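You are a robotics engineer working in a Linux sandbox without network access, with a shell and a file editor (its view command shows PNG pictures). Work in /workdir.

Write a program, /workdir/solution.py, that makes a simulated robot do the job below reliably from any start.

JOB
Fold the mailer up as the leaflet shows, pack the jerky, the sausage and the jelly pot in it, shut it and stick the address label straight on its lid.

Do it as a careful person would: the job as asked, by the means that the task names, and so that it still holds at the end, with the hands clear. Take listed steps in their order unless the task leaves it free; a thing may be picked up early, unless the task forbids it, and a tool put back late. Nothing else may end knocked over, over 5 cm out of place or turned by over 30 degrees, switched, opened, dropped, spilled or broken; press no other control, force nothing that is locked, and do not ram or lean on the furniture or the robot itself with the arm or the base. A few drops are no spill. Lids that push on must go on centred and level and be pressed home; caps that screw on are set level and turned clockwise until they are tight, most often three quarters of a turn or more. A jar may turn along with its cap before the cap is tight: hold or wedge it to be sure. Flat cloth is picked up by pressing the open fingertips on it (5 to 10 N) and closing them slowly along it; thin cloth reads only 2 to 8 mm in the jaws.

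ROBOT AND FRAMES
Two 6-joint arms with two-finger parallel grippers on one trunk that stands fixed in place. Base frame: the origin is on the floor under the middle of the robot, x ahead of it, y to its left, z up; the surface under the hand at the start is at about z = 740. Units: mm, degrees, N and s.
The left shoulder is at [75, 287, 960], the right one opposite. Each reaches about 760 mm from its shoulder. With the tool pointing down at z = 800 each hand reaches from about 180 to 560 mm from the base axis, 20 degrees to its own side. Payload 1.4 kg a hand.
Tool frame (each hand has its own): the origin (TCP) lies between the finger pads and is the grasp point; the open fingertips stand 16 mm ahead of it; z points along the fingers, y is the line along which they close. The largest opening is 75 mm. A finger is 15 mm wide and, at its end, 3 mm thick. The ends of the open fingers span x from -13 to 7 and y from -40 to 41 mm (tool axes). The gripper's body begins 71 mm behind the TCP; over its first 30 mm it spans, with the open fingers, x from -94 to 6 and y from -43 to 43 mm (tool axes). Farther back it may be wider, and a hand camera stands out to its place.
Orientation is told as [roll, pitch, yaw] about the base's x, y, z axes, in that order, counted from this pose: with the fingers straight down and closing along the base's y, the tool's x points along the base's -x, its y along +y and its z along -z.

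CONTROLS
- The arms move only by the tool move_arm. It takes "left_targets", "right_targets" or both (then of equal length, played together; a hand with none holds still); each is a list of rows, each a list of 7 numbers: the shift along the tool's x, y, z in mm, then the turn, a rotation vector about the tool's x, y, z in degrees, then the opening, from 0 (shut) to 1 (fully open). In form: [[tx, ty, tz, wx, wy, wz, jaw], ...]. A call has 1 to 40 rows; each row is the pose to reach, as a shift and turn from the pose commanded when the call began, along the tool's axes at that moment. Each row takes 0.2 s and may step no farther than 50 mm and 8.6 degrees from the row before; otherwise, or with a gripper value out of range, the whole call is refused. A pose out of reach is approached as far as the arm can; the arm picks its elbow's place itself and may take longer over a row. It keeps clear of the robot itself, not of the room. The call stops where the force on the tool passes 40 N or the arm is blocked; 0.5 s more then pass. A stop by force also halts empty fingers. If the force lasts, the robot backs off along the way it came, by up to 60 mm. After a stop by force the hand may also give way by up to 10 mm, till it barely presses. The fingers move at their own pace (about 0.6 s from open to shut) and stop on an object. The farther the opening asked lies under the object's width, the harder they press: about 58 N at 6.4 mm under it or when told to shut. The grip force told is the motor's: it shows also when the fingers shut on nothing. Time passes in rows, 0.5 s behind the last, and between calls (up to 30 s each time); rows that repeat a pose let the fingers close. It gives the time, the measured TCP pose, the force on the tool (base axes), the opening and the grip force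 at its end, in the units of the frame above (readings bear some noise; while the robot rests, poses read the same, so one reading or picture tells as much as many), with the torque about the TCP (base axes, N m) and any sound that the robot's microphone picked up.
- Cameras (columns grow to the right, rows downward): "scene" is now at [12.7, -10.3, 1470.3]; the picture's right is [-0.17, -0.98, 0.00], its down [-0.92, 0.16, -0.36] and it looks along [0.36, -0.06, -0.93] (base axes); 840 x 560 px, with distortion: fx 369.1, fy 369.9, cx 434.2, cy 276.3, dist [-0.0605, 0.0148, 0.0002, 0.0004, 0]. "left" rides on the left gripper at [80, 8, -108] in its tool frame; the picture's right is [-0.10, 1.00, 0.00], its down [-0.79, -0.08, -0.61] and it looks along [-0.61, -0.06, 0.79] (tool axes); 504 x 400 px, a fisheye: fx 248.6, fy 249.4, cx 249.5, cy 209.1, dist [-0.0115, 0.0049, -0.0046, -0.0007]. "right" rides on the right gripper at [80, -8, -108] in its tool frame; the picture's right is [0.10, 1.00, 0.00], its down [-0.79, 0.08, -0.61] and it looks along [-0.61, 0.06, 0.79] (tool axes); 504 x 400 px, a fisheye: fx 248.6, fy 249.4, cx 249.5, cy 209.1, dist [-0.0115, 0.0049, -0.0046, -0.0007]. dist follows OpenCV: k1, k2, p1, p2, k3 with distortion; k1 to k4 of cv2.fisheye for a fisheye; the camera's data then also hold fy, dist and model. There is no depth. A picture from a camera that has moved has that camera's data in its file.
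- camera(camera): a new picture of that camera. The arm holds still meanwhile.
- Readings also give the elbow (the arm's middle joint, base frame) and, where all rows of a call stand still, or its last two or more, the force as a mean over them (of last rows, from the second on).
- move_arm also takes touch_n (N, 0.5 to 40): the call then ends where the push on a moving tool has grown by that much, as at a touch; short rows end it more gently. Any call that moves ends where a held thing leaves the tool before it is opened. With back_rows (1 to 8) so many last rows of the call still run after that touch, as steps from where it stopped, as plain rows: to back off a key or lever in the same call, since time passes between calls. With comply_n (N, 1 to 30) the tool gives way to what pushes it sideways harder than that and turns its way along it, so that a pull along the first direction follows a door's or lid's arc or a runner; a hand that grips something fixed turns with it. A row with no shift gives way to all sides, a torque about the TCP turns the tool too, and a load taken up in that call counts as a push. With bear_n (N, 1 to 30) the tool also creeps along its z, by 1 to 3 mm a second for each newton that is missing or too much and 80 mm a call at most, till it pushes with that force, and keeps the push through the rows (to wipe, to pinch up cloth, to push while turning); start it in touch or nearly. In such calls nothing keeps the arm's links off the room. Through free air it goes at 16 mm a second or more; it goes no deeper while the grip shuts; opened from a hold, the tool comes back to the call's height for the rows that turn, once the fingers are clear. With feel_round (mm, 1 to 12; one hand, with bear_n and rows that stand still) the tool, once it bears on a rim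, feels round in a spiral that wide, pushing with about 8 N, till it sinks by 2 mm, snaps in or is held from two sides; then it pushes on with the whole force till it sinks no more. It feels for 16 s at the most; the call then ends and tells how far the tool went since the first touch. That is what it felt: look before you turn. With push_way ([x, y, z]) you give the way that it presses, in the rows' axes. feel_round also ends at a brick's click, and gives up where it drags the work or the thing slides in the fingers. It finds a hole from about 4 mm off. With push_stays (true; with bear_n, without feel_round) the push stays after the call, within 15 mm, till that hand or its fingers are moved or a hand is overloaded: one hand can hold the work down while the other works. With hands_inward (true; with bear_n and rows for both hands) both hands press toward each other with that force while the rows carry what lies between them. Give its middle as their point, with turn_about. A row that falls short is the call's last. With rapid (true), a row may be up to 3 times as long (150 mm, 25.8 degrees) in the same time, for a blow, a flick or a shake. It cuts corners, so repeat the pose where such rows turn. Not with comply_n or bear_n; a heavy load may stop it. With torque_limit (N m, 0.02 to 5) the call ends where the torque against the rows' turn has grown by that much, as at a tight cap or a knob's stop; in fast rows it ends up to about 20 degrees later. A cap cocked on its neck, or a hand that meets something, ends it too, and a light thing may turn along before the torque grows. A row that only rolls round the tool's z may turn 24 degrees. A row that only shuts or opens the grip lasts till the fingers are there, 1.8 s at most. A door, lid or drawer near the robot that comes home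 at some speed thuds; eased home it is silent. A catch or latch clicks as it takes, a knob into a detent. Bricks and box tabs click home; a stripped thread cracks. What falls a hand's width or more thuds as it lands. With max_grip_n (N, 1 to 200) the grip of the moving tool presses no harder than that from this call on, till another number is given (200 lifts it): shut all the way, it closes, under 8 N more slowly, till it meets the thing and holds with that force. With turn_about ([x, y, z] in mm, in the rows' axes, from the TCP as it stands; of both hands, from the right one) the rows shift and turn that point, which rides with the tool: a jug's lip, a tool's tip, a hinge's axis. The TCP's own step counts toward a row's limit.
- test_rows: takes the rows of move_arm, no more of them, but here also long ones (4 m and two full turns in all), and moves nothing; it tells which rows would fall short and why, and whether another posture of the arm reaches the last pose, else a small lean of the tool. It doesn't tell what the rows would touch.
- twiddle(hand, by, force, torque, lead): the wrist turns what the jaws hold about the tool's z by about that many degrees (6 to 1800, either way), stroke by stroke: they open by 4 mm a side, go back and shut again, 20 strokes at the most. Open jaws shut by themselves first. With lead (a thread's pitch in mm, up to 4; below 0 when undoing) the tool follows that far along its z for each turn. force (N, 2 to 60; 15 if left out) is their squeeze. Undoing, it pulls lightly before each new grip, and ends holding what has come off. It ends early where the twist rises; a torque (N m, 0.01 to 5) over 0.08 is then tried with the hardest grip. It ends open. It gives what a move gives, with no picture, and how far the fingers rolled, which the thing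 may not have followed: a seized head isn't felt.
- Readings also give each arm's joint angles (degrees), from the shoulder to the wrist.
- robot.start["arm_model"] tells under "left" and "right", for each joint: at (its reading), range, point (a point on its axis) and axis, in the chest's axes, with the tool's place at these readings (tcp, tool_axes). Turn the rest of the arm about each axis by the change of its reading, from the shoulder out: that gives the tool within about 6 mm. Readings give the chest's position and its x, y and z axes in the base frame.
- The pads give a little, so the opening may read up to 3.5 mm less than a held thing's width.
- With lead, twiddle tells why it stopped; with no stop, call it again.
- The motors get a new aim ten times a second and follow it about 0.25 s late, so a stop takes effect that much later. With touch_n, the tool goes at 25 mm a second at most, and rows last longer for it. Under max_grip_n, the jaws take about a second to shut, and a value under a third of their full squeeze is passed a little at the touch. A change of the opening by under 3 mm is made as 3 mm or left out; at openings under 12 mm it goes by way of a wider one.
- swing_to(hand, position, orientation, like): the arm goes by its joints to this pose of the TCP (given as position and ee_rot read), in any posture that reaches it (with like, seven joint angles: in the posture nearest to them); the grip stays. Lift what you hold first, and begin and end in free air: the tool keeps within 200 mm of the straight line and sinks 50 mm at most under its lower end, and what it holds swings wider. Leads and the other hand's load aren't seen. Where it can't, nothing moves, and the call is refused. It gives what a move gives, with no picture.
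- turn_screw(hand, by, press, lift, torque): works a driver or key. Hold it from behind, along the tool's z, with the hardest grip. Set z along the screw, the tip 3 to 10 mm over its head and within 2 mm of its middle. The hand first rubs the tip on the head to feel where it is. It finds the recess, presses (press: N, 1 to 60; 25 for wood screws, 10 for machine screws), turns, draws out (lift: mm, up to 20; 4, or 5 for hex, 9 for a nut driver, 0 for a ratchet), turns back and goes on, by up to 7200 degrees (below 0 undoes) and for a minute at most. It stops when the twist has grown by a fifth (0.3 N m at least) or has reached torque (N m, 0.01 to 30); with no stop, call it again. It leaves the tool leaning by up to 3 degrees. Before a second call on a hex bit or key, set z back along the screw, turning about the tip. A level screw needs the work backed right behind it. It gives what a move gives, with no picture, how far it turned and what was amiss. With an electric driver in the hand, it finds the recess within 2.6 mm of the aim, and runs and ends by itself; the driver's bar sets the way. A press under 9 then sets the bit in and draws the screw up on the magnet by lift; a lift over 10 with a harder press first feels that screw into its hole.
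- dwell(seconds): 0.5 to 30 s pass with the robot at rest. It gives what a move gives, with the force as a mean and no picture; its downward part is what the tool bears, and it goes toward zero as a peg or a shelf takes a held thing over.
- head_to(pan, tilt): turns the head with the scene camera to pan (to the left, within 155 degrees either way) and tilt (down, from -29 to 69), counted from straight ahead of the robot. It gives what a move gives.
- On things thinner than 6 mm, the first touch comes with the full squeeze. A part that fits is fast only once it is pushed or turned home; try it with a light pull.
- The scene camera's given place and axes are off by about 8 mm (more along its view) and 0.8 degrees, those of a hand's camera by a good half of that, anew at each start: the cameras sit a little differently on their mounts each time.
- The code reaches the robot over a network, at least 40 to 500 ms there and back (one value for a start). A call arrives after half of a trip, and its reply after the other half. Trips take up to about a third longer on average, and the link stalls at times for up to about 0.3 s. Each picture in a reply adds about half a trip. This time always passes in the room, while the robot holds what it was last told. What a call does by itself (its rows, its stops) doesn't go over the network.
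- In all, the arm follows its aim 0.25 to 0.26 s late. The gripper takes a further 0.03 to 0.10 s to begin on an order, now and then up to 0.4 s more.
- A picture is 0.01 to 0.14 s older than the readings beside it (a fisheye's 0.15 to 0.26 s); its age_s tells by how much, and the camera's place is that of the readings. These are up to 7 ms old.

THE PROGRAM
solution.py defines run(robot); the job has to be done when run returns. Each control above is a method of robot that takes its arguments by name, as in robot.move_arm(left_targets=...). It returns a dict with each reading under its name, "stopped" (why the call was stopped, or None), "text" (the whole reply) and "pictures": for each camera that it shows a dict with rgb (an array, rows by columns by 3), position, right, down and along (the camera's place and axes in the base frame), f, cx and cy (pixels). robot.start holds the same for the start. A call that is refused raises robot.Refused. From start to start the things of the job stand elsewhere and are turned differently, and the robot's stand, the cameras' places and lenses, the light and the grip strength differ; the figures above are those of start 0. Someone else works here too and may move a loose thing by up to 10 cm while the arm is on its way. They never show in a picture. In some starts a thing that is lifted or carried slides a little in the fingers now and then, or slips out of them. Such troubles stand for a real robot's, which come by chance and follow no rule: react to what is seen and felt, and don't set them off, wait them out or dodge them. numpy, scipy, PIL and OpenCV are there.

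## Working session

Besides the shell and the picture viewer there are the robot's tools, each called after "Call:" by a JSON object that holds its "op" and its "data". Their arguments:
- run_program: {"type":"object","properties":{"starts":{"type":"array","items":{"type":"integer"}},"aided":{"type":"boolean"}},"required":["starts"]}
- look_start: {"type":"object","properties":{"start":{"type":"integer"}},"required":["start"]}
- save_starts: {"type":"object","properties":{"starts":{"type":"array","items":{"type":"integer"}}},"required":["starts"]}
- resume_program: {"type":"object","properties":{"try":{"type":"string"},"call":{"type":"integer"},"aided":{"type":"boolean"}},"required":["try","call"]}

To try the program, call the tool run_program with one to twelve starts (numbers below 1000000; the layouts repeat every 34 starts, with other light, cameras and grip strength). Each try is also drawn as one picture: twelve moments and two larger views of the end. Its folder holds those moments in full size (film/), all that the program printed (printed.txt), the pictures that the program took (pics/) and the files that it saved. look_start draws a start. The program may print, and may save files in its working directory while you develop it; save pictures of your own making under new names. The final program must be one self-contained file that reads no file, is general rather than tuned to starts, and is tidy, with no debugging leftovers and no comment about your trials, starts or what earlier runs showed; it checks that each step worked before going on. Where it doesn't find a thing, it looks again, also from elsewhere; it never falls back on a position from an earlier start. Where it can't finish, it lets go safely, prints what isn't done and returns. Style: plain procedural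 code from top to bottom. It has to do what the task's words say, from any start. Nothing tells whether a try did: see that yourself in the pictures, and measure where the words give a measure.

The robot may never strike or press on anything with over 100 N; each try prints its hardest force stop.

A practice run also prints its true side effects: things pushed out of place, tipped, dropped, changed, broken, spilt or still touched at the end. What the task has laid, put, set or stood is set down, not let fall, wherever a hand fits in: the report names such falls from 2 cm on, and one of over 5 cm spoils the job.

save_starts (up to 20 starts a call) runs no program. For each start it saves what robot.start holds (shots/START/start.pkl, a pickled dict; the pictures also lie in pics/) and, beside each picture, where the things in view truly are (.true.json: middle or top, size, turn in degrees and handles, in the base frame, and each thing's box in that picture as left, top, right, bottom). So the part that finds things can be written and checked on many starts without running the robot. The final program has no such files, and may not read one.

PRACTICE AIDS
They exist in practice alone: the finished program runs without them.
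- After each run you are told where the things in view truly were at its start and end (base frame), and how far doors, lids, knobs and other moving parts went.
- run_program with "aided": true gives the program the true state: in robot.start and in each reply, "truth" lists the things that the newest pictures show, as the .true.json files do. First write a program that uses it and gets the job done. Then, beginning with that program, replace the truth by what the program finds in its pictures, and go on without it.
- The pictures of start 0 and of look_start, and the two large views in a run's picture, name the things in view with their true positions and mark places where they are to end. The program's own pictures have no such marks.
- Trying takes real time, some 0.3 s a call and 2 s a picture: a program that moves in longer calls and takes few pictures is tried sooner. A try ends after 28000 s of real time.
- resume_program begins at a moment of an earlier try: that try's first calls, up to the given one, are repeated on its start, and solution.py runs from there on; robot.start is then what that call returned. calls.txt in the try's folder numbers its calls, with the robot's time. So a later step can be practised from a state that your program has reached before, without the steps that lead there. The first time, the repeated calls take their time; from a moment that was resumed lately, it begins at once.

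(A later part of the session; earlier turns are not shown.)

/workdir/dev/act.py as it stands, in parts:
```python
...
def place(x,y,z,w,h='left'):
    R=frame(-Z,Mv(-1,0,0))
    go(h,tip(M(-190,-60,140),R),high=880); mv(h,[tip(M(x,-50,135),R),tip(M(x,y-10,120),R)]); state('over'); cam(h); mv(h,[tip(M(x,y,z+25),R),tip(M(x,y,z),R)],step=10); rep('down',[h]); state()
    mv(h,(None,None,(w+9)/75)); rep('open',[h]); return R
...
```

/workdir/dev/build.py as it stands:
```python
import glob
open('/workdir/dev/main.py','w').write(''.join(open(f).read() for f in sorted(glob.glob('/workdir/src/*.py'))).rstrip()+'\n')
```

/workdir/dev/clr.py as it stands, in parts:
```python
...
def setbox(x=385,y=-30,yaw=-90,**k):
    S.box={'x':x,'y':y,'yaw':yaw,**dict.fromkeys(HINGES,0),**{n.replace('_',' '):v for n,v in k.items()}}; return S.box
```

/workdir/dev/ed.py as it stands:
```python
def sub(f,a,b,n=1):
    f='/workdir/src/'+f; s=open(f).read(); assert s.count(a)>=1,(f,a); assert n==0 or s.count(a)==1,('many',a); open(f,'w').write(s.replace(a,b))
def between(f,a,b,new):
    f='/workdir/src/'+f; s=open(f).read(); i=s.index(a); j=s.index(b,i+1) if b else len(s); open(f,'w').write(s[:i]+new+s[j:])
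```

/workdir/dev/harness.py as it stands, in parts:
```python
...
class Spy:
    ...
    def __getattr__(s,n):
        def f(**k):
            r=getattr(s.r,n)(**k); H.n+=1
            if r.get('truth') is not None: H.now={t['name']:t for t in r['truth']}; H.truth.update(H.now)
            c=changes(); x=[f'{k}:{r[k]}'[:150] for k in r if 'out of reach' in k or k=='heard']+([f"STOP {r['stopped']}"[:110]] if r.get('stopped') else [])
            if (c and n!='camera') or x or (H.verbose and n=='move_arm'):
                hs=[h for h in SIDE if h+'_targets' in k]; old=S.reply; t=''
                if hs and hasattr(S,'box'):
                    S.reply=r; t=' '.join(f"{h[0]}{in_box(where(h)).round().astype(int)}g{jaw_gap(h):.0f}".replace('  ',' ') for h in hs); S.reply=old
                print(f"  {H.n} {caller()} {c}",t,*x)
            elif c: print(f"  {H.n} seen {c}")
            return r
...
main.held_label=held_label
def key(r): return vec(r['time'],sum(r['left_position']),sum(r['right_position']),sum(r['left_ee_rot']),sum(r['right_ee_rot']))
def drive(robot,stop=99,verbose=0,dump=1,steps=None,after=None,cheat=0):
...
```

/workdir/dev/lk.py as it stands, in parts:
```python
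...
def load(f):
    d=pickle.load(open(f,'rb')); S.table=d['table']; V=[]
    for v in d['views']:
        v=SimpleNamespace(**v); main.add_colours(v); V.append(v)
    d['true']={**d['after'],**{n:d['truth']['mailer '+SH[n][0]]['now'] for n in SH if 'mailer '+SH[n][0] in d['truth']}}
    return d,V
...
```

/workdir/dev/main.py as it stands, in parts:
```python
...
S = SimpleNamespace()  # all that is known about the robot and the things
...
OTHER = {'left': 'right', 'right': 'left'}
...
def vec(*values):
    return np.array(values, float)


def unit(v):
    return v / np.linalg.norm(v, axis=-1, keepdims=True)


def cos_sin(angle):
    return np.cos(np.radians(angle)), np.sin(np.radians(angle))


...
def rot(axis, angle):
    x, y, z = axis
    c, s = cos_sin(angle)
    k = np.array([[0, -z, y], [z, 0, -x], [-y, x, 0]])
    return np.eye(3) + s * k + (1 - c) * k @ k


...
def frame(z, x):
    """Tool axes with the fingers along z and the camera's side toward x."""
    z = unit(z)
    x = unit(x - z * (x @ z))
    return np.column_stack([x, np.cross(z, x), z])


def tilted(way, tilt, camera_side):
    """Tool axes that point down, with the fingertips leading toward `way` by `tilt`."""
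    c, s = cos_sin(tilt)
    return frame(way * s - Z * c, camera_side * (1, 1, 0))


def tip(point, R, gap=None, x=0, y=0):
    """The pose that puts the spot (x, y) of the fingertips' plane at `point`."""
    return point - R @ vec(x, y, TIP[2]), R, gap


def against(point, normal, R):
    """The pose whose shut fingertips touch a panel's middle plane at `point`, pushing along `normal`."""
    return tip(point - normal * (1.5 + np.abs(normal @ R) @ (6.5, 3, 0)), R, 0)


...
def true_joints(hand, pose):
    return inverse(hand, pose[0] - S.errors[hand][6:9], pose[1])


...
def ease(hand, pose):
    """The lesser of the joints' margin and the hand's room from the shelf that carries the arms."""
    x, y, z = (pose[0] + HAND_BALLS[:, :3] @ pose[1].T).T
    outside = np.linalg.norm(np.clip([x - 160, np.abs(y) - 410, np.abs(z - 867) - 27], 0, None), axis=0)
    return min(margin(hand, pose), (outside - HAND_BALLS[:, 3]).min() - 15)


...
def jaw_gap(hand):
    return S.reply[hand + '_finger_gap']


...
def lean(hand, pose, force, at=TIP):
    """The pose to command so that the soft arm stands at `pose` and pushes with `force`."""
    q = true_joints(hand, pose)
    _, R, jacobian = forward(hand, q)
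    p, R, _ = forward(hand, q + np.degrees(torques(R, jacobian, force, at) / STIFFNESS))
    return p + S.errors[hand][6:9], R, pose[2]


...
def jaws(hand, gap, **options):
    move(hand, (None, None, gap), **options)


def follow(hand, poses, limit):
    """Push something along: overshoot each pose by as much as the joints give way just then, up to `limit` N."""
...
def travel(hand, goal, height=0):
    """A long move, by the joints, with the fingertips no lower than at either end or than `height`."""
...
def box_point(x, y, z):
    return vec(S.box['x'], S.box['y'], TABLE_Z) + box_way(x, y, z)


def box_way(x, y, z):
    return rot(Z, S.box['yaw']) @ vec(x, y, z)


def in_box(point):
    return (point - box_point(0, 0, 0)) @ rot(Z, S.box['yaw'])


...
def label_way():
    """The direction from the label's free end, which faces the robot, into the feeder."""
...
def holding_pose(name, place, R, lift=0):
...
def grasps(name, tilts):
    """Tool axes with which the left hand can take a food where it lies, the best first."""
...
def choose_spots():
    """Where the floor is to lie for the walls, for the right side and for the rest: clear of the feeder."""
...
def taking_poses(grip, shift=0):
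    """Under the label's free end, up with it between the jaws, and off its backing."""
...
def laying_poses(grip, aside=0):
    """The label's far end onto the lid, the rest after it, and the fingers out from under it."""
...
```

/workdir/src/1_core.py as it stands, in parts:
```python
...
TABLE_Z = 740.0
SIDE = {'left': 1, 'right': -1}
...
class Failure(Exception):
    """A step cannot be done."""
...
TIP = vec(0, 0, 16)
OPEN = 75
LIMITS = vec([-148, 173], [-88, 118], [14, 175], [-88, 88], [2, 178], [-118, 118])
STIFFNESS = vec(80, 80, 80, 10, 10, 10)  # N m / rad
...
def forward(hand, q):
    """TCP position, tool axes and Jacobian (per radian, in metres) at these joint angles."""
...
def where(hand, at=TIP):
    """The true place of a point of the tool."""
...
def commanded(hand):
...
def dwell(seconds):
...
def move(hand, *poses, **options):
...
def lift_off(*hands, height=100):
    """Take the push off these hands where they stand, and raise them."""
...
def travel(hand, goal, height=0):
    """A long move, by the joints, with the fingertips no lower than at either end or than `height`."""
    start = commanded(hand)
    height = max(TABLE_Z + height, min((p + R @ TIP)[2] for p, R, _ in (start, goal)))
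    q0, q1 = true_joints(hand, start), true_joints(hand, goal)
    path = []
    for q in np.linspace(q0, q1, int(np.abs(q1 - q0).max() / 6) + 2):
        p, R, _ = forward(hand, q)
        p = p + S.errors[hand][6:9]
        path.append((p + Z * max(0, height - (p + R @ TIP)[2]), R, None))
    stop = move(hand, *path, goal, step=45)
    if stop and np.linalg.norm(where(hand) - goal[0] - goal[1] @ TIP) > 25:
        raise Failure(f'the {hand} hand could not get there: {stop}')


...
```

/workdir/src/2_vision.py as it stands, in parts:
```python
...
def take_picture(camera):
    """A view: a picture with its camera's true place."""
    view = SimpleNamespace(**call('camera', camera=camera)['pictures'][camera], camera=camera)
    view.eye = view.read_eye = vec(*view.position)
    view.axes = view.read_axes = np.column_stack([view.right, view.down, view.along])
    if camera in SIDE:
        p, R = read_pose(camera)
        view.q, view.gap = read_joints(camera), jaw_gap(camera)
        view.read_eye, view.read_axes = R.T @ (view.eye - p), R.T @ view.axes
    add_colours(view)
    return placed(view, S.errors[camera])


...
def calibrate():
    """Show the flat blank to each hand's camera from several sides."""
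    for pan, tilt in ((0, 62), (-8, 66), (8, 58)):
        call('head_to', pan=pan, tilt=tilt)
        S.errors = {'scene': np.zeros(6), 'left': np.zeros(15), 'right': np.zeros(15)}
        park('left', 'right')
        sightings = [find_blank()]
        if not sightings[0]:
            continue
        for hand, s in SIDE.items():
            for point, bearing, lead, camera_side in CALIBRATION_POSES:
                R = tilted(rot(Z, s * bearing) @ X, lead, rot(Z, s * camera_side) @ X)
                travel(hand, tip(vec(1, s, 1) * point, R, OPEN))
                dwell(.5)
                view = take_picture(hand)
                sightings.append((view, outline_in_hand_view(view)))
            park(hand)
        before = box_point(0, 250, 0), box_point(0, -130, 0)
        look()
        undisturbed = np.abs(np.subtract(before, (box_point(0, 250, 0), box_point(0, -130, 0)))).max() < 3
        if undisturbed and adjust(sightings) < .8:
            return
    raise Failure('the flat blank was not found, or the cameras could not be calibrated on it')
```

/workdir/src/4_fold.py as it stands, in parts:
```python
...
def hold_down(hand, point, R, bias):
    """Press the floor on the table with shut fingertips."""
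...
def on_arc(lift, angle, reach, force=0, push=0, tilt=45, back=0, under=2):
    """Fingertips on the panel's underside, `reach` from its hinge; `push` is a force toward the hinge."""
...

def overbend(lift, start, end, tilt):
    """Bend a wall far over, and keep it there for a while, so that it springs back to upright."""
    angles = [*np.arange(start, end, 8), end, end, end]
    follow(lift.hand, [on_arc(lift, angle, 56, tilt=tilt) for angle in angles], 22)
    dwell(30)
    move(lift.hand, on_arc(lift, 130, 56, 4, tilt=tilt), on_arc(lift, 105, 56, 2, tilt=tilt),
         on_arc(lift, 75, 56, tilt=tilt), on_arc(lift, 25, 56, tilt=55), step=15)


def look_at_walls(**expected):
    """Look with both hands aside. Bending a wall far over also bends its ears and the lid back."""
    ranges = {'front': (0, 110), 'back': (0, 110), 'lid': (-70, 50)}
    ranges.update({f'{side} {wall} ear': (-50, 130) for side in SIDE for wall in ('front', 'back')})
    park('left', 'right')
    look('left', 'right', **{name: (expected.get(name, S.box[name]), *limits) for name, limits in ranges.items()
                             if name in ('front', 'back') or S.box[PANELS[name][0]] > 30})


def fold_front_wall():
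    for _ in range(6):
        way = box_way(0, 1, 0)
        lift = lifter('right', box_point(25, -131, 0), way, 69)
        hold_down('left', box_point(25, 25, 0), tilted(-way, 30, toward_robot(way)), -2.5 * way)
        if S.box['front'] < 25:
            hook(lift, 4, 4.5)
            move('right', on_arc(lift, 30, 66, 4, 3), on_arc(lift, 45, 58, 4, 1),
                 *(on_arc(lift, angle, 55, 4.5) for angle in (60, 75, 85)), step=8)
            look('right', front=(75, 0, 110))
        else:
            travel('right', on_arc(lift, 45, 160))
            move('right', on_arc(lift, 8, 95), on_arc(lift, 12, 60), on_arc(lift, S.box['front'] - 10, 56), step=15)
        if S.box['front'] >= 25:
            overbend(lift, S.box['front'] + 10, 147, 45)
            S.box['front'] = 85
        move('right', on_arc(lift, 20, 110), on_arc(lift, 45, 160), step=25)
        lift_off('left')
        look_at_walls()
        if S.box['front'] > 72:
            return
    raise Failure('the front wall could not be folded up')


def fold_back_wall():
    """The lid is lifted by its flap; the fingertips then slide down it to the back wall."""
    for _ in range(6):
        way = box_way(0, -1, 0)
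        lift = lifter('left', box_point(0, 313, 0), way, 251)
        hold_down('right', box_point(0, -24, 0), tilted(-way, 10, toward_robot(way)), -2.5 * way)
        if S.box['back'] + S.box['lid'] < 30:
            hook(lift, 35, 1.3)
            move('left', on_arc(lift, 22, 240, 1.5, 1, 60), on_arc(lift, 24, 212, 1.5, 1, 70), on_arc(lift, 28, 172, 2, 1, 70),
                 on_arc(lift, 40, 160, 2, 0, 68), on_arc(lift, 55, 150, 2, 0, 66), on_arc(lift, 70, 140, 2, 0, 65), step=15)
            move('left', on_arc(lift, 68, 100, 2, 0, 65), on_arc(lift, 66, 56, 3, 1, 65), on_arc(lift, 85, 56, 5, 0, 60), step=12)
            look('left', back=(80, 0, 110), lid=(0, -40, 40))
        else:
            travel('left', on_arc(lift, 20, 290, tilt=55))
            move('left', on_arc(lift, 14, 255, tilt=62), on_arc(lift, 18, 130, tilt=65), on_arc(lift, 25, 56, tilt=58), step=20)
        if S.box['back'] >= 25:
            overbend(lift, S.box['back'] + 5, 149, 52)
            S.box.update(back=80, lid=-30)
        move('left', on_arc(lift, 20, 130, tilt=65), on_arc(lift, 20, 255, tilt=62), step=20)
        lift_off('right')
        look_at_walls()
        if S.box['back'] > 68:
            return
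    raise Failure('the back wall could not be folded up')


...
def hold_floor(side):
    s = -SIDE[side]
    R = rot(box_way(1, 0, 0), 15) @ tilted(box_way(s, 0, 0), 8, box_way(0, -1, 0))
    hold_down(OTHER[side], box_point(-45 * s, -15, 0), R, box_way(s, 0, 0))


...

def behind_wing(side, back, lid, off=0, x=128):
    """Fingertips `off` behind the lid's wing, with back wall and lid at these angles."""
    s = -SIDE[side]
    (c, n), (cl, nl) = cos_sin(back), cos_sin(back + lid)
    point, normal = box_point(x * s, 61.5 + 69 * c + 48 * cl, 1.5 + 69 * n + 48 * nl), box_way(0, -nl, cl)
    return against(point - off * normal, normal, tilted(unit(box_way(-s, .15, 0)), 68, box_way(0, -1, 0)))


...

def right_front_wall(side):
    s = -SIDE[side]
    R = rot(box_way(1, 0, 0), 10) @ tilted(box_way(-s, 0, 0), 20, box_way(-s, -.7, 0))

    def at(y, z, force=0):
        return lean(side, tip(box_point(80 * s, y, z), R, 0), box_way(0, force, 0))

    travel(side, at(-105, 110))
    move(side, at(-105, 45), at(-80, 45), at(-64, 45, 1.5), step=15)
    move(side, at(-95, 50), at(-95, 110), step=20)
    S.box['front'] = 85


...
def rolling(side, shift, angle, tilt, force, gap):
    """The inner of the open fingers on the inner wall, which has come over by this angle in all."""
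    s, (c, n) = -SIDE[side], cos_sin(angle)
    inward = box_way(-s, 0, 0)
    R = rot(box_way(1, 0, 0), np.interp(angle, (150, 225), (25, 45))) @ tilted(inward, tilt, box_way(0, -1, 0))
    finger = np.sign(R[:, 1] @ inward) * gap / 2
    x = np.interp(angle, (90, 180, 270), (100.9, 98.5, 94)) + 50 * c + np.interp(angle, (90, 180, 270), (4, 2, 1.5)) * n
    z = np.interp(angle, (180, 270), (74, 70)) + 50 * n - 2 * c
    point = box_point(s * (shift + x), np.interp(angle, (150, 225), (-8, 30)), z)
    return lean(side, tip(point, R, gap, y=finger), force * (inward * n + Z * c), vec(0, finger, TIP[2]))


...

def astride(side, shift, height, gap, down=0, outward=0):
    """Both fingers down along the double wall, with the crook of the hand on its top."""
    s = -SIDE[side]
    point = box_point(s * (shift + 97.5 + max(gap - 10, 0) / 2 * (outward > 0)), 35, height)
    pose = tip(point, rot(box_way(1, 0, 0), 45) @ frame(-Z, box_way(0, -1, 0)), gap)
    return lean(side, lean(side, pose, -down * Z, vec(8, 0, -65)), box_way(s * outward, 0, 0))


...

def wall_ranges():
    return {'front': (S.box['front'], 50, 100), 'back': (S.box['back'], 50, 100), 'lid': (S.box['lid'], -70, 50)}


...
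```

```bash
cd /workdir && awk '/== 3/,/== 5/' runs/085_start9/log.txt | cut -c1-170 | tail -32; grep LOOK runs/085_start9/log.txt | head -8 | cut -c1-120
```

```text
  138 overbend:1240 F=112 r[ 24 -42 54]g0
  139 overbend:1240 F=119 r[ 25 -35 52]g0
  140 overbend:1240 F=130 r[ 25 -27 46]g0
  141 overbend:1240 F=135 lfe=-2 rfe=-2 r[ 25 -22 43]g0
  142 overbend:1240 F=138 lfe=-7 rfe=-7 r[ 25 -20 41]g0
  143 overbend:1240 F=141 lfe=-12 rfe=-12 r[ 25 -18 38]g0
  144 overbend:1240 F=143 lfe=-17 rfe=-17 r[ 25 -17 37]g0
  145 overbend:1240 lfe=-20 rfe=-20 r[ 25 -16 36]g0
  146 overbend:1241 F=146 lfe=-28 rfe=-28 
  147 overbend:1242 F=87 lfe=-13 rfe=-13 r[ 27 -115  25]g0
  154 LOOK look_at_wall:1251 d0.001 1.3s err -6.5,-4.8,-0.2 F=100/87 lfe=-25/-13 rfe=-13/-13
== 4 folding up the back wall call 154 t272 real 361
  193 hook:1231 B=5 lid=5 l[ 0 309 35]g0
  194 hook:1232 B=11 lid=11 tf=4 l[ 0 295 83]g0
  195 fold_back_wa:1287  l[ -2 287 86]g0 left hand out of reach, approached as far as the arm can:row 2 (row 2: joint 4 at its end (1 is at the shoulder); short by 1.0 mm
  197 fold_back_wa:1289 B=94 lid=13 l[ 2 54 77]g0
  199 LOOK fold_back_wa:1290 d0.012 0.6s err -3.8,-6.1,-0.4 F=97/87 B=92/94 lid=15/13 tf=-0/4 lfe=-23/-13
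  200 overbend:1240 B=97 lid=8 l[-2 54 66]g0
  201 overbend:1240 B=101 lid=2 l[-4 54 44]g0
  202 overbend:1240 B=104 lid=-2 l[-4 51 44]g0
  203 overbend:1240 B=117 lid=-22 l[-1 39 43]g0
  204 overbend:1240 M401,59,0 y-2 t0 B=123 lid=-30 l[-1 31 41]g0
  205 overbend:1240 M401,55,0 y-1 t0 B=128 lid=-37 l[-1 23 39]g0
  206 overbend:1240 B=134 lid=-47 l[-1 18 36]g0
  207 overbend:1240 B=137 lid=-50 lbe=-4 rbe=-4 l[-1 16 34]g0
  208 overbend:1240 B=140 lid=-53 lbe=-9 rbe=-9 l[-2 15 33]g0
  209 overbend:1240 lid=-55 lbe=-12 rbe=-12 l[-2 14 31]g0
  210 overbend:1241 B=142 lid=-56 lbe=-16 rbe=-16 
  211 overbend:1242 B=77 lid=-30 lbe=-4 rbe=-4 l[ -4 101 32]g0
  212 fold_back_wa:1297 tf=-1 l[ -2 247 74]g0 left hand out of reach, approached as far as the arm can:row 9 (row 9: joint 4 at its end (1 is at the shoulder); short by 1
  220 LOOK look_at_wall:1251 d0.011 2.7s err -5.6,-4.0,-0.8 F=86/87 lfe=-13/-13 lbe=-4/-4 rfe=-22/-13 rbe=-6/-4
== 5 turning call 220 t401 real 547
  51 LOOK calibrate:847 d0.000 0.1s err -3.9,-15.4,0.1 
  71 LOOK lay_out_blan:1142 d0.000 0.2s err -6.1,-4.9,0.2 
  78 LOOK lay_out_blan:1142 d0.000 0.3s err -6.5,-5.4,-0.7 
  85 LOOK lay_out_blan:1142 d0.002 0.2s err -7.2,-4.4,-0.6 
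  92 LOOK lay_out_blan:1142 d0.000 0.2s err -6.5,-2.5,-0.5 
  134 LOOK fold_front_w:1264 d0.000 0.4s err -8.5,-3.8,-0.1 F=80/81
  154 LOOK look_at_wall:1251 d0.001 1.3s err -6.5,-4.8,-0.2 F=100/87 lfe=-25/-13 rfe=-13/-13
  199 LOOK fold_back_wa:1290 d0.012 0.6s err -3.8,-6.1,-0.4 F=97/87 B=92/94 lid=15/13 tf=-0/4 lfe=-23/-13
```

```bash
cd /workdir && cut -c1-230 runs/085_start1/log.txt; grep -n "" runs/085_start1/calls.txt | sed -n '55,75p' | cut -c1-200
```

```text
== 0 finding the blank call 0 t0 real 0
  1 calibrate:832 M407,-67,0 y-122 t0 sausa308,225,18 y81 t0 jerky589,204,10 y-125 t0 jelly452,274,19 y-110 t0 addre477,-474,75 y-83 t0 
  4 calibrate:834 label517,-470,37 y-83 t0 
  51 LOOK calibrate:847 d0.000 0.1s err 0.5,-1.4,0.3 
== 1 making room call 51 t86 real 79
  52 find label scene None
  53 find label right None
  55 find label right 0.88 err [-5. -2.] 0
  56 find sausage scene 0.84 err [-10.   1.] 0
  57 find jerky scene 0.63 err [-11.   0.] 0
  58 find jelly pot scene 0.94 err [-13.  -1.] -0
  60 find sausage left 0.77 err [-11.  -2.] 0
  64 pick:976 sausa300,227,59 y81 t1 l[-194 -245  53]g35
  65 set_aside:1018 sausa300,386,63 y81 t1 l[-329 -330  56]g35
  66 set_aside:1020 sausa302,386,18 y81 t1 l[-328 -328  11]g35
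  69 find sausage left 0.80 err [-11.   0.] 0
  71 find jerky left 0.76 err [ 1. -5.] 0
  74 pick:980  l[-324  7  26]g74 STOP stopped in row 3 (left hand): the force on the tool passed its limit at 40 N (the readings are from after
  76 find jerky left 0.64 err [-7. -9.] 0
  77 pick:963  l[-326  12  53]g74 STOP stopped in row 5 (left hand): the force on the tool passed its limit at 40 N (the readings are from after
  79 find jerky left 0.74 err [ 7. -5.] 0
  80 pick:970  l[-324  6  54]g74 STOP stopped in row 2 (left hand): the force on the tool passed its limit at 40 N (the readings are from after
  82 pick:972  l[-321  -4  36]g74 STOP stopped in row 4 (left hand): the force on the tool passed its limit at 49 N (the readings are from after
  84 pick:980  l[-318 -15  27]g74 STOP stopped in row 3 (left hand): the force on the tool passed its limit at 43 N (the readings are from after
  86 find jerky left 0.62 err [ 6. -6.] -0
  87 pick:963  l[-321  -4  34]g74 STOP stopped in row 3 (left hand): the force on the tool passed its limit at 40 N (the readings are from after
FAILURE the left hand could not get there: stopped in row 3 (left hand): the force on the tool passed its limit at 40 N (the readings are from after the stop); the commanded pose is now the measured one
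55:55 93.5 s camera
56:56 93.7 s camera
57:57 94.2 s camera
58:58 94.6 s camera
59:59 97.8 s move_arm
60:60 97.9 s camera
61:61 99.0 s move_arm
62:62 100.4 s move_arm
63:63 101.7 s move_arm
64:64 103.2 s move_arm
65:65 105.6 s move_arm
66:66 107.5 s move_arm
67:67 108.3 s move_arm
68:68 109.7 s move_arm
69:69 109.8 s camera
70:70 117.0 s move_arm
71:71 117.1 s camera
72:72 118.3 s move_arm
73:73 119.7 s move_arm
74:74 120.8 s move_arm
75:75 121.6 s move_arm
```

```bash
cd /workdir/dev && cat > t34.py <<'E'
from clr import *
import pickle,glob,os
for f in sorted(glob.glob('ck2/*.pkl'),key=os.path.getmtime):
    a,b=pickle.load(open(f,'rb'))
    m=b['truth'].get('jerky')
    if b['k']==1 and m and abs(m['centre'][0]-589)<2: vars(S).update(a); print(f, S.errors)
S.things={n:SimpleNamespace(place=vec(*p,740),turn=t) for n,p,t in (('jerky',(578,204),55),('sausage',(291,386),81),('jelly pot',(440,274),0))}
for R in grasps('jerky',(0,10,20,30,40,50,-10,-20,-30))[:8]:
    print(R[:,2], [true_joints('left',holding_pose('jerky',S.things['jerky'].place,R,l))[2].round() for l in (0,45,90)], true_joints('left',holding_pose('jerky',S.things['jerky'].place,R)))
E
python t34.py; ls ../runs/085_start1/pics | tail -5; python - <<'E'
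import pickle
L=pickle.load(open('/workdir/dev/layouts.pkl','rb')); print(type(L), L[1] if not isinstance(L,dict) else list(L.items())[1])
E
```

```text
ck2/85.8_1687.4_970.4_-108.2_49.1.pkl {'scene': array([-8.2,  1.3,  6.4, -0.2, -0.3, -0.1]), 'left': array([-0.2, -0.9,  0.9,  3.7, -1.4,  1.7, 11.9,  4.4, -1.8, -2.1, -4.5,  2.4, -0.6,  0.1, -0.1]), 'right': array([-0. , -0.5,  0.3,  3.4, -1.4, -0.7,  9.3, -5.1, -0.8, -2.2,  2.7,  3.6,  0.1,  0.2,  0. ])}
[ 0.1  0.1 -1. ] [np.float64(44.0), np.float64(38.0), np.float64(23.0)] [10.  69.3 44.5 62.  99.1 64.7]
[-0. -0. -1.] [np.float64(56.0), np.float64(52.0), np.float64(44.0)] [  15.8   64.1   55.7   60.1   90.  -109.2]
[ 0.1  0.1 -1. ] [np.float64(64.0), np.float64(61.0), np.float64(55.0)] [  19.3   61.5   63.5   52.3   99.6 -106. ]
[ 0.2  0.3 -0.9] [np.float64(57.0), np.float64(52.0), np.float64(45.0)] [ 13.4  63.3  56.6  52.4 108.5  67.1]
[ 0.2  0.3 -0.9] [np.float64(69.0), np.float64(67.0), np.float64(62.0)] [  22.5   60.9   68.6   46.   109.5 -103.2]
[ 0.3  0.4 -0.9] [np.float64(65.0), np.float64(62.0), np.float64(56.0)] [ 16.8  59.9  64.9  45.  118.4  69.2]
[ 0.3  0.4 -0.9] [np.float64(72.0), np.float64(71.0), np.float64(68.0)] [  25.5   62.    71.7   40.9  119.6 -100.9]
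[ 0.4  0.5 -0.8] [np.float64(71.0), np.float64(68.0), np.float64(64.0)] [ 20.2  58.6  70.7  38.7 128.4  71. ]
094_left.png
098_left.json
098_left.png
106_left.json
106_left.png
<class 'dict'> (1, {'box': {'x': np.float64(407.270471053361), 'y': np.float64(-68.16819604596353), 'yaw': np.float64(-121.70247348607307), 'front': 0, 'back': 0, 'lid': 0, 'flap': 0, 'left front ear': 0, 'left back ear': 0, 'left wing': 0, 'left outer': 0, 'left top': 0, 'left inner': 0, 'right front ear': 0, 'right back ear': 0, 'right wing': 0, 'right outer': 0, 'right top': 0, 'right inner': 0}, 'things': {'sausage': namespace(place=array([308., 225., 740.]), turn=81.0), 'jerky': namespace(place=array([589., 204., 740.]), turn=-125.0), 'jelly pot': namespace(place=array([452., 274., 740.]), turn=-110.0), 'label': namespace(place=array([ 477., -474.,  740.]), turn=7.0)}, 'table': namespace(front=np.float64(220.0), back=750, left=np.float64(505.0), right=np.float64(-480.0))})
```

```bash
cd /workdir/dev && python - <<'E'
from ed import *
sub('1_core.py','[14, 175], [-88, 88], [2, 178]','[40, 175], [-88, 88], [2, 178]')
sub('1_core.py','''    start = commanded(hand)
    height = max(TABLE_Z + height, min((p + R @ TIP)[2] for p, R, _ in (start, goal)))
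    q0, q1 = true_joints(hand, start), true_joints(hand, goal)
    path = []
    for q in np.linspace(q0, q1, int(np.abs(q1 - q0).max() / 6) + 2):
        p, R, _ = forward(hand, q)
        p = p + S.errors[hand][6:9]
        path.append((p + Z * max(0, height - (p + R @ TIP)[2]), R, None))
    stop = move(hand, *path, goal, step=45)
    if stop and np.linalg.norm(where(hand) - goal[0] - goal[1] @ TIP) > 25:
        raise Failure(f'the {hand} hand could not get there: {stop}')
''','''    for _ in range(2):
        start, path = commanded(hand), []
        lowest = max(TABLE_Z + height, min((p + R @ TIP)[2] for p, R, _ in (start, goal)))
        q0, q1 = true_joints(hand, start), true_joints(hand, goal)
        for q in np.linspace(q0, q1, int(np.abs(q1 - q0).max() / 6) + 2):
            p, R, _ = forward(hand, q)
            p = p + S.errors[hand][6:9]
            path.append((p + Z * max(0, lowest - (p + R @ TIP)[2]), R, None))
        stop = move(hand, *path, goal, step=45)
        if not stop or np.linalg.norm(where(hand) - goal[0] - goal[1] @ TIP) < 25:
            return
        lift_off(hand, height=50)
    raise Failure(f'the {hand} hand could not get there: {stop}')
''')
sub('2_vision.py','''    """A view: a picture with its camera's true place."""
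''','''    """A view: a picture with its camera's true place."""
    if camera in SIDE:
        dwell(.5)
''')
sub('2_vision.py','''                dwell(.5)
                view = take_picture(hand)''','''                view = take_picture(hand)''')
E
python build.py; cat t24.py; python t24.py
```

```text
import sys; sys.path.insert(0,'/workdir/dev')
from clr import *
import pickle
L=pickle.load(open('layouts.pkl','rb'))
for s,d in L.items():
    vars(S).update(d); choose_spots(); x,y,_=S.spots['rest']; setbox(460,y)
    room,grip=best_grip(); way=label_way(); e=S.things['label'].place-42*way
    t=''
    if room<6:
        O=[]
        for g in((t,sw,c) for t in(50,45,40,35,30,25) for sw in range(-90,91,15) for c in(1,-1)):
            a=min(ease('right',p) for p in taking_poses(g)); b=min(ease('right',p) for p in laying_poses(g))
            O.append((round(min(a,b)),g,round(a),round(b)))
        O.sort(reverse=True); t=O[:4]
        P=taking_poses(grip); k=np.argmin([ease('right',p) for p in P]); t=(t,k,true_joints('right',P[k]).round(),round(margin('right',P[k])))
    print(s,'front',round(S.table.front),'y',round(y),e[:2].round(),round(np.degrees(np.arctan2(way[1],way[0]))),round(room),grip,t)
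0 front 140 y -30 [ 170. -461.] 17 6 (45, 30, 1) ([(9, (30, 30, 1), 9, 10), (9, (25, 30, 1), 9, 10), (8, (35, 30, 1), 8, 10), (7, (40, 30, 1), 7, 10)], np.int64(19), array([-74.,  31., 107.,  82.,  53., -28.]), 6)
1 front 220 y -30 [ 435. -479.] 7 11 (45, -30, -1) 
2 front 195 y -30 [ 347. -392.] -15 12 (45, -15, -1) 
3 front 190 y -30 [ 325. -444.] -31 12 (45, -15, -1) 
4 front 200 y -11 [ 346. -310.] -19 12 (45, 0, -1) 
5 front 235 y -30 [ 344. -368.] -29 12 (45, 0, -1) 
6 front 280 y -30 [ 486. -353.] -30 12 (45, 0, -1) 
7 front 205 y -30 [ 298. -480.] 12 9 (45, 30, 1) 
8 front 245 y -30 [ 358. -471.] 29 4 (45, 15, 1) ([(4, (50, 15, 1), 26, 4), (4, (45, 15, 1), 26, 4), (4, (40, 15, 1), 25, 4), (4, (35, 15, 1), 23, 4)], np.int64(19), array([-48.,  35.,  91.,  62.,  44.,   4.]), 26)
9 front 195 y 44 [ 453. -253.] -21 12 (45, 0, -1) 
10 front 195 y 44 [ 218. -339.] 36 6 (35, 45, 1) ([(6, (35, 45, 1), 7, 6), (6, (30, 45, 1), 7, 6), (6, (25, 45, 1), 7, 6), (3, (35, 30, 1), 5, 3)], np.int64(19), array([-38.,  30., 113.,  81.,  55., -14.]), 7)
11 front 220 y -30 [ 416. -334.] -22 12 (45, 0, -1) 
12 front 265 y -30 [ 528. -332.] -38 12 (45, 0, -1) 
13 front 210 y -30 [ 255. -356.] -12 8 (35, -30, -1) 
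14 front 200 y -30 [ 316. -358.] 2 9 (45, 30, 1) 
15 front 230 y -30 [ 390. -361.] -24 12 (45, 0, -1) 
16 front 320 y -30 [ 510. -478.] 10 11 (45, -30, -1) 
17 front 275 y 3 [ 561. -236.] -36 12 (45, 0, -1) 
18 front 200 y -30 [ 347. -446.] -37 12 (45, 0, -1) 
19 front 185 y -30 [ 411. -516.] 24 4 (45, 15, 1) ([(4, (50, 15, 1), 25, 4), (4, (45, 15, 1), 23, 4), (4, (40, 15, 1), 20, 4), (4, (35, 15, 1), 17, 4)], np.int64(19), array([-47.,  46.,  71.,  65.,  43.,  12.]), 23)
20 front 225 y -30 [ 478. -413.] 5 12 (45, 0, -1) 
21 front 210 y -30 [ 407. -420.] 1 12 (45, 0, -1) 
22 front 280 y -30 [ 398. -422.] -2 12 (45, 0, -1) 
23 front 275 y -30 [ 470. -345.] -15 12 (45, 0, -1) 
24 front 200 y -30 [ 277. -488.] 4 9 (45, 30, 1) 
25 front 230 y -30 [ 344. -570.] 29 1 (45, 15, 1) ([(2, (40, 15, 1), 2, 4), (2, (35, 15, 1), 2, 4), (1, (45, 15, 1), 1, 4), (1, (30, 15, 1), 1, 4)], np.int64(19), array([-57.,  55.,  56.,  87.,  46.,  -9.]), 1)
26 front 235 y -30 [ 467. -353.] -2 12 (45, 0, -1) 
27 front 230 y -30 [ 464. -347.] -10 12 (45, 0, -1) 
28 front 205 y -30 [ 444. -471.] 14 9 (45, 30, 1) 
29 front 230 y 32 [ 517. -298.] 16 12 (45, 0, -1) 
30 front 195 y -30 [ 200. -347.] -12 -22 (45, 45, 1) ([(-2, (30, 75, 1), -2, 10), (-2, (25, 75, 1), -2, 10), (-6, (35, 75, 1), -6, 10), (-8, (35, 60, 1), -8, 12)], np.int64(0), array([-77.,  20., 142.,  60.,  41., -14.]), 28)
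31 front 315 y 26 [ 384. -267.] -27 12 (45, 0, -1) 
32 front 245 y -30 [ 494. -417.] 10 12 (45, -15, -1) 
33 front 200 y -30 [ 396. -327.] -27 12 (45, 0, -1) 
```

```bash
cd /workdir && ls shots/30/pics; python - <<'E'
import cv2,json,numpy as np
ims=[]
for s in (30,25):
  for c in ('scene','right'):
    im=cv2.imread(f'shots/{s}/pics/000_{c}.png'); 
    t=json.load(open(f'shots/{s}/pics/000_{c}.true.json'))
    t=t if isinstance(t,list) else t.get('things',t)
    for x in t:
        if 'label' in x['name']: print(s,c,x)
    ims.append(cv2.resize(im,(int(im.shape[1]*500/im.shape[0]),500)))
cv2.imwrite('dev/a.png',np.vstack([np.hstack(ims[:2]),np.hstack(ims[2:])]))
E
```

```text
000_left.json
000_left.png
000_left.true.json
000_right.json
000_right.png
000_right.true.json
000_scene.json
000_scene.png
000_scene.true.json
30 scene {'name': 'address label', 'centre': [241.0, -356.0, 815.0], 'size': [60.0, 84.0, 0.0], 'yaw': -102.0, 'tilt': 0, 'foot_top_z': [814.0, 816.0], 'box': [658, 329, 700, 391]}
30 scene {'name': 'label feeder', 'centre': [281.0, -365.0, 777.0], 'size': [120.0, 118.0, 75.0], 'yaw': -102.0, 'tilt': 0, 'foot_top_z': [740.0, 815.0], 'box': [623, 293, 717, 383]}
30 right {'name': 'address label', 'centre': [241.0, -356.0, 815.0], 'size': [60.0, 84.0, 0.0], 'yaw': -102.0, 'tilt': 0, 'foot_top_z': [814.0, 816.0], 'box': [251, 26, 344, 125]}
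30 right {'name': 'label feeder', 'centre': [281.0, -365.0, 777.0], 'size': [120.0, 118.0, 75.0], 'yaw': -102.0, 'tilt': 0, 'foot_top_z': [740.0, 815.0], 'box': [209, 44, 353, 173]}
25 scene {'name': 'address label', 'centre': [381.0, -550.0, 815.0], 'size': [60.0, 84.0, 0.0], 'yaw': -61.0, 'tilt': 0, 'foot_top_z': [814.0, 816.0], 'box': [621, 227, 631, 237]}
25 right {'name': 'address label', 'centre': [381.0, -550.0, 815.0], 'size': [60.0, 84.0, 0.0], 'yaw': -61.0, 'tilt': 0, 'foot_top_z': [814.0, 816.0], 'box': [-11, 132, 28, 192]}
```

View /workdir/dev/a.png

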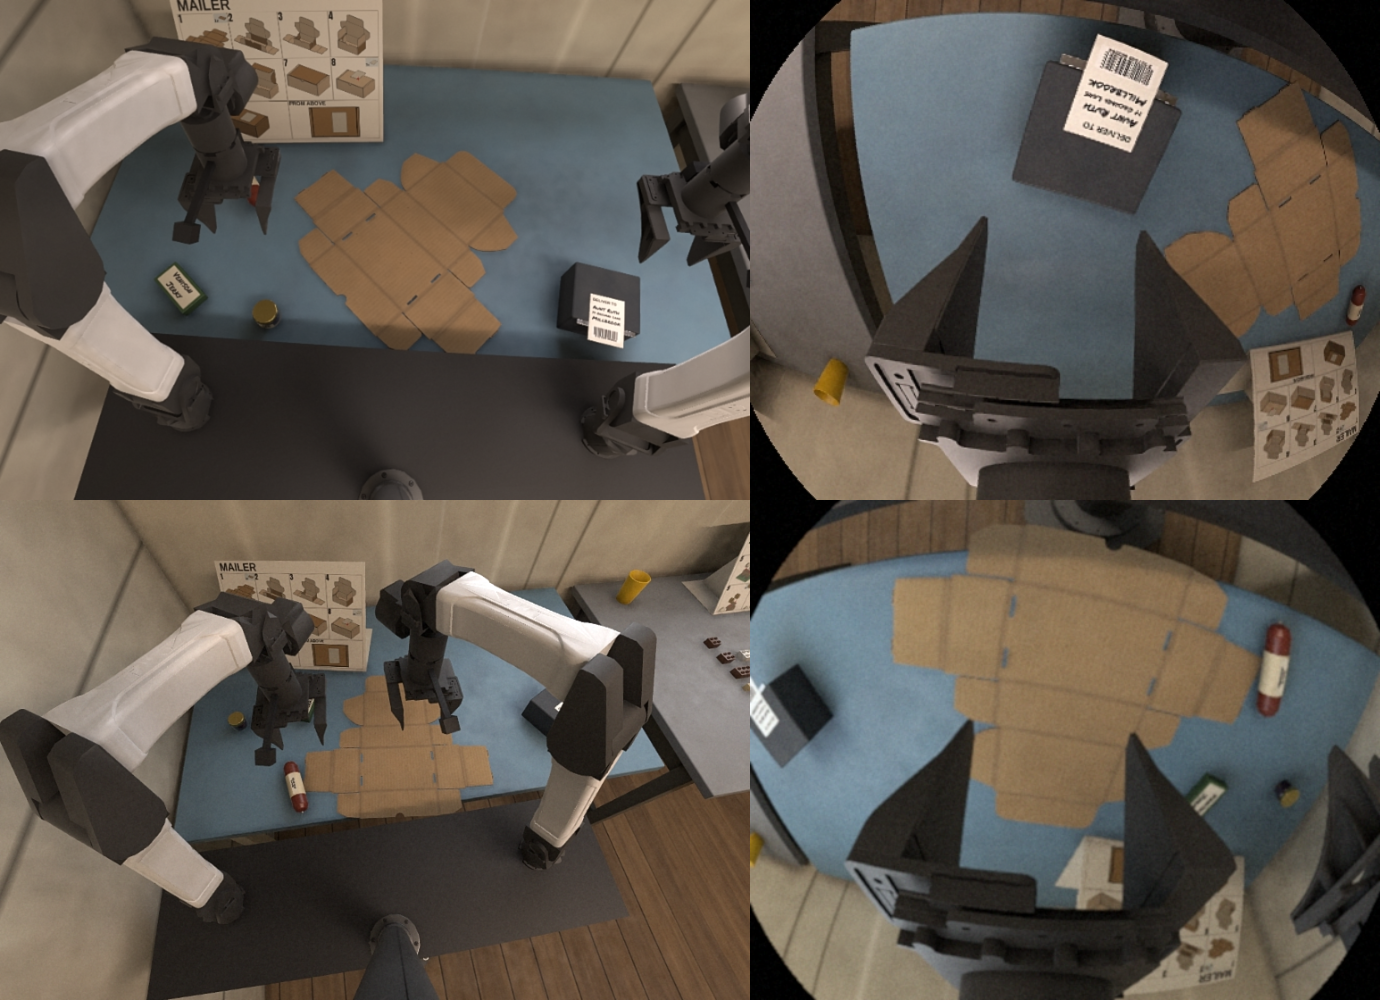

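```bash
cd /workdir/dev && cat > t35.py <<'E'
from clr import *
import pickle
L=pickle.load(open('layouts.pkl','rb'))
for s in (30,25,0,10,13):
    d=L[s]
    vars(S).update(d); choose_spots(); x,y,_=S.spots['rest']; setbox(460,y)
    way=label_way(); ac=np.cross(Z,way)
    print(s,S.table)
    for name,sh in (('0',0*way),('+w',35*way),('-w',-35*way),('+a',35*ac),('-a',-35*ac)):
        O=[]
        for g in((t,sw,c) for t in(45,40,35,30,25,20) for sw in range(-75,76,15) for c in(1,-1)):
            a=min(ease('right',p) for p in taking_poses(g,sh)[:3]+taking_poses(g,sh)[-2:]); b=min(ease('right',p) for p in laying_poses(g)[::3])
            O.append((round(min(a,b)),g,round(a),round(b)))
        O.sort(reverse=True); print('  ',name,O[:3],[o for o in O if abs(o[1][1])<=45 and o[1][0]>=35][:1])
E
python t35.py
```

```text
30 namespace(front=np.float64(195.0), back=750, left=np.float64(636.4599999999973), right=np.float64(-625.0))
   0 [(-2, (30, 75, 1), -2, 10), (-2, (25, 75, 1), -2, 10), (-2, (20, 75, 1), -2, 10)] [(-21, (35, 45, 1), -21, 14)]
   +w [(2, (25, 60, 1), 2, 15), (2, (20, 60, 1), 2, 15), (1, (30, 60, 1), 1, 15)] [(-13, (35, -30, -1), -13, 23)]
   -w [(-9, (30, 75, 1), -9, 10), (-9, (25, 75, 1), -9, 10), (-9, (20, 75, 1), -9, 10)] [(-28, (35, 45, 1), -28, 14)]
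   +a [(-26, (35, -45, -1), -24, -26), (-26, (30, -45, -1), -22, -26), (-26, (25, -45, -1), -19, -26)] [(-26, (35, -45, -1), -24, -26)]
   -a [(14, (20, 45, 1), 15, 14), (13, (25, 45, 1), 13, 14), (8, (30, 60, 1), 8, 15)] [(3, (35, 45, 1), 3, 14)]
25 namespace(front=np.float64(230.0), back=750, left=np.float64(475.0), right=np.float64(-545.0))
   0 [(2, (40, 15, 1), 2, 4), (2, (35, 15, 1), 2, 4), (1, (45, 15, 1), 1, 4)] [(2, (40, 15, 1), 2, 4)]
   +w [(4, (45, 15, 1), 6, 4), (4, (40, 15, 1), 5, 4), (4, (35, 15, 1), 4, 4)] [(4, (45, 15, 1), 6, 4)]
   -w [(-1, (35, 15, 1), -1, 4), (-1, (30, 15, 1), -1, 4), (-2, (40, 15, 1), -2, 4)] [(-1, (35, 15, 1), -1, 4)]
   +a [(4, (45, 15, 1), 10, 4), (4, (40, 15, 1), 10, 4), (4, (35, 15, 1), 10, 4)] [(4, (45, 15, 1), 10, 4)]
   -a [(-5, (45, 0, 1), 26, -5), (-5, (40, 0, 1), 25, -5), (-5, (35, 0, 1), 24, -5)] [(-5, (45, 0, 1), 26, -5)]
0 namespace(front=np.float64(140.0), back=750, left=np.float64(560.0), right=np.float64(-720.0))
   0 [(10, (20, 30, 1), 10, 10), (9, (30, 30, 1), 9, 10), (9, (25, 30, 1), 9, 10)] [(8, (35, 30, 1), 8, 10)]
   +w [(10, (45, 30, 1), 10, 10), (10, (40, 30, 1), 11, 10), (10, (35, 30, 1), 11, 10)] [(10, (45, 30, 1), 10, 10)]
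   -w [(8, (20, 30, 1), 8, 10), (7, (30, 30, 1), 7, 10), (7, (25, 30, 1), 7, 10)] [(5, (35, 30, 1), 5, 10)]
   +a [(10, (35, 30, 1), 11, 10), (10, (30, 30, 1), 12, 10), (10, (25, 30, 1), 13, 10)] [(10, (35, 30, 1), 11, 10)]
   -a [(6, (20, 30, 1), 6, 10), (5, (30, 30, 1), 5, 10), (5, (25, 30, 1), 5, 10)] [(4, (45, 15, 1), 17, 4)]
10 namespace(front=np.float64(195.0), back=750, left=np.float64(610.0), right=np.float64(-685.0))
   0 [(6, (35, 45, 1), 7, 6), (6, (30, 45, 1), 7, 6), (6, (25, 45, 1), 7, 6)] [(6, (35, 45, 1), 7, 6)]
   +w [(6, (40, 45, 1), 9, 6), (6, (35, 45, 1), 9, 6), (6, (30, 45, 1), 9, 6)] [(6, (40, 45, 1), 9, 6)]
   -w [(6, (30, 45, 1), 6, 6), (6, (25, 45, 1), 6, 6), (6, (20, 45, 1), 6, 6)] [(4, (35, 45, 1), 4, 6)]
   +a [(6, (30, 45, 1), 11, 6), (6, (25, 45, 1), 12, 6), (6, (20, 45, 1), 11, 6)] [(3, (35, 45, 1), 3, 6)]
   -a [(3, (35, 30, 1), 10, 3), (3, (30, 30, 1), 15, 3), (3, (25, 30, 1), 15, 3)] [(3, (35, 30, 1), 10, 3)]
13 namespace(front=np.float64(210.0), back=750, left=np.float64(560.0), right=np.float64(-775.0))
   0 [(22, (20, -30, -1), 22, 23), (17, (25, -30, -1), 17, 23), (14, (25, 60, 1), 14, 15)] [(8, (35, -30, -1), 8, 23)]
   +w [(23, (30, -30, -1), 24, 23), (23, (25, -30, -1), 27, 23), (23, (20, -15, -1), 23, 32)] [(20, (35, -30, -1), 20, 23)]
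   -w [(1, (20, 75, 1), 1, 10), (0, (30, 75, 1), 0, 10), (0, (25, 75, 1), 0, 10)] [(-19, (35, 45, 1), -19, 14)]
   +a [(23, (25, -30, -1), 24, 23), (23, (20, -30, -1), 29, 23), (20, (30, -30, -1), 20, 23)] [(15, (35, -30, -1), 15, 23)]
   -a [(15, (20, -30, -1), 15, 23), (14, (30, 45, 1), 17, 14), (14, (25, 45, 1), 24, 14)] [(8, (35, 45, 1), 8, 14)]
```

```bash
cd /workdir/dev && python - <<'E'
from ed import *
between('4_fold.py','def overbend(','def look_at_walls','''def overbend(lift, start, tilt, force):
    """Bend a wall far over, until its ears meet the sides with this force, so that it springs back to upright."""
    follow(lift.hand, [on_arc(lift, angle, 56, tilt=tilt) for angle in (*np.arange(start, 140, 8), 143)], 22)
    for angle in np.arange(146, 163, 2):
        follow(lift.hand, [on_arc(lift, angle, 56, tilt=tilt)], 26)
        c, s = cos_sin(angle)
        if felt(lift.hand) @ (s * lift.way + c * Z) > force:
            break
    dwell(20)
    move(lift.hand, on_arc(lift, 130, 56, 4, tilt=tilt), on_arc(lift, 105, 56, 2, tilt=tilt),
         on_arc(lift, 75, 56, tilt=tilt), on_arc(lift, 25, 56, tilt=55), step=15)


''')
sub('4_fold.py',"overbend(lift, S.box['front'] + 10, 147, 45)","overbend(lift, S.box['front'] + 10, 45, 12)")
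sub('4_fold.py',"overbend(lift, S.box['back'] + 5, 149, 52)","overbend(lift, S.box['back'] + 5, 52, 18)")
sub('4_fold.py',"rot(box_way(1, 0, 0), 15) @ tilted(box_way(s, 0, 0), 8, box_way(0, -1, 0))\n    hold_down(OTHER[side], box_point(-45 * s, -15, 0)","rot(box_way(1, 0, 0), 23) @ tilted(box_way(s, 0, 0), 8, box_way(0, -1, 0))\n    hold_down(OTHER[side], box_point(-45 * s, -14, 0)")
between('4_fold.py','def behind_wing(','def right_front_wall','''def behind_wing(side, back, lid, off=0, x=105):
    """Fingertips `off` behind the lid's wing, with back wall and lid at these angles."""
    s = -SIDE[side]
    (c, n), (cl, nl) = cos_sin(back), cos_sin(back + lid)
    point, normal = box_point(x * s, 61.5 + 69 * c + 80 * cl, 1.5 + 69 * n + 80 * nl), box_way(0, -nl, cl)
    return against(point - off * normal, normal, tilted(unit(box_way(-s, .15, 0)), 66, box_way(0, -1, 0)))


def right_back_wall(side):
    """Push the lid forward until the back ear stands on the floor, and on, so that it weighs less on the wall."""
    start = S.box['back'], S.box['lid']
    p, R, _ = behind_wing(side, *start, 30, 180)
    travel(side, (p + 40 * Z, R, 0))
    move(side, (p, R, 0), behind_wing(side, *start, 30), step=20)
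    follow(side, [behind_wing(side, *angles) for angles in (*np.linspace(start, (92, 12), 7), (92, 12))], 3)
    dwell(4)
    move(side, behind_wing(side, 85, -10), behind_wing(side, 85, -10, 20), behind_wing(side, 85, -10, 20, 180), step=12)
    lift_off(side, height=40)
    S.box.update(back=85, lid=-10)


''')
sub('4_fold.py','np.interp(angle, (150, 225), (25, 45))','np.interp(angle, (150, 225), (25, 35))')
sub('4_fold.py','np.interp(angle, (150, 225), (-8, 30))','np.interp(angle, (150, 225), (-8, 22))')
between('4_fold.py','def astride(','def wall_ranges','''def astride(side, shift, height, gap, down=0, outward=0, pitch=45):
    """Both fingers down along the double wall; at the full pitch the crook of the hand lies on its top."""
    s = -SIDE[side]
    point = box_point(s * (shift + 97.5 + max(gap - 10, 0) / 2 * (outward > 0)), pitch - 10, height)
    pose = tip(point, rot(box_way(1, 0, 0), pitch) @ frame(-Z, box_way(0, -1, 0)), gap)
    return lean(side, lean(side, pose, -down * Z, vec(8, 0, -65)), box_way(s * outward, 0, 0))


def lock_side(side, shift):
    """Squeeze the walls together and press the tabs into their slots."""
    move(side, *(rolling(side, shift, angle, 0, force, gap) for angle, force, gap in (
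        (200, 3, 62), (212, 3, 52), (225, 2, 44), (240, 1, 34), (250, 1, 30))), step=6)
    for height in (12, 18, 10):  # the top must be free to rise while the tabs sweep over the floor
        move(side, astride(side, shift, height, 30, pitch=35), step=5)
        jaws(side, 0)
        if jaw_gap(side) < 15:
            break
    jaws(side, 14)
    move(side, astride(side, shift, 18, 14, 3), step=5)
    for _ in range(3):
        jaws(side, 0)
        move(side, astride(side, shift, 18, 0, 15, 5), step=6)
        move(side, astride(side, shift, 18, 20, 15, 5))
        move(side, astride(side, shift, 18, 20, 20, 4), step=8)
        if S.clicks >= 2:
            break
        move(side, astride(side, shift, 22, 14, 2), step=8)
    move(side, astride(side, shift, 25, 35), step=8)
    move(side, astride(side, shift, 115, 35), step=20)


''')
s=open('harness.py').read()
s=s.replace('''g{jaw_gap(h):.0f}".replace('  ',' ') for h in hs)''','''g{jaw_gap(h):.0f}".replace('  ',' ') for h in hs)''')
s=s.replace("def key(r):","""_felt=main.felt
def felt(h,*a):
    f=_felt(h,*a); print('  felt',(f@rot(Z,S.box['yaw'])).round(1),in_box(where(h)).round()); return f
main.felt=felt
def key(r):""")
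open('harness.py','w').write(s)
E
python build.py; cat ../solution.py
```

```text
import sys; sys.path.insert(0,'/workdir/dev')
from harness import *
from harness import drive
def run(robot): drive(robot)
```

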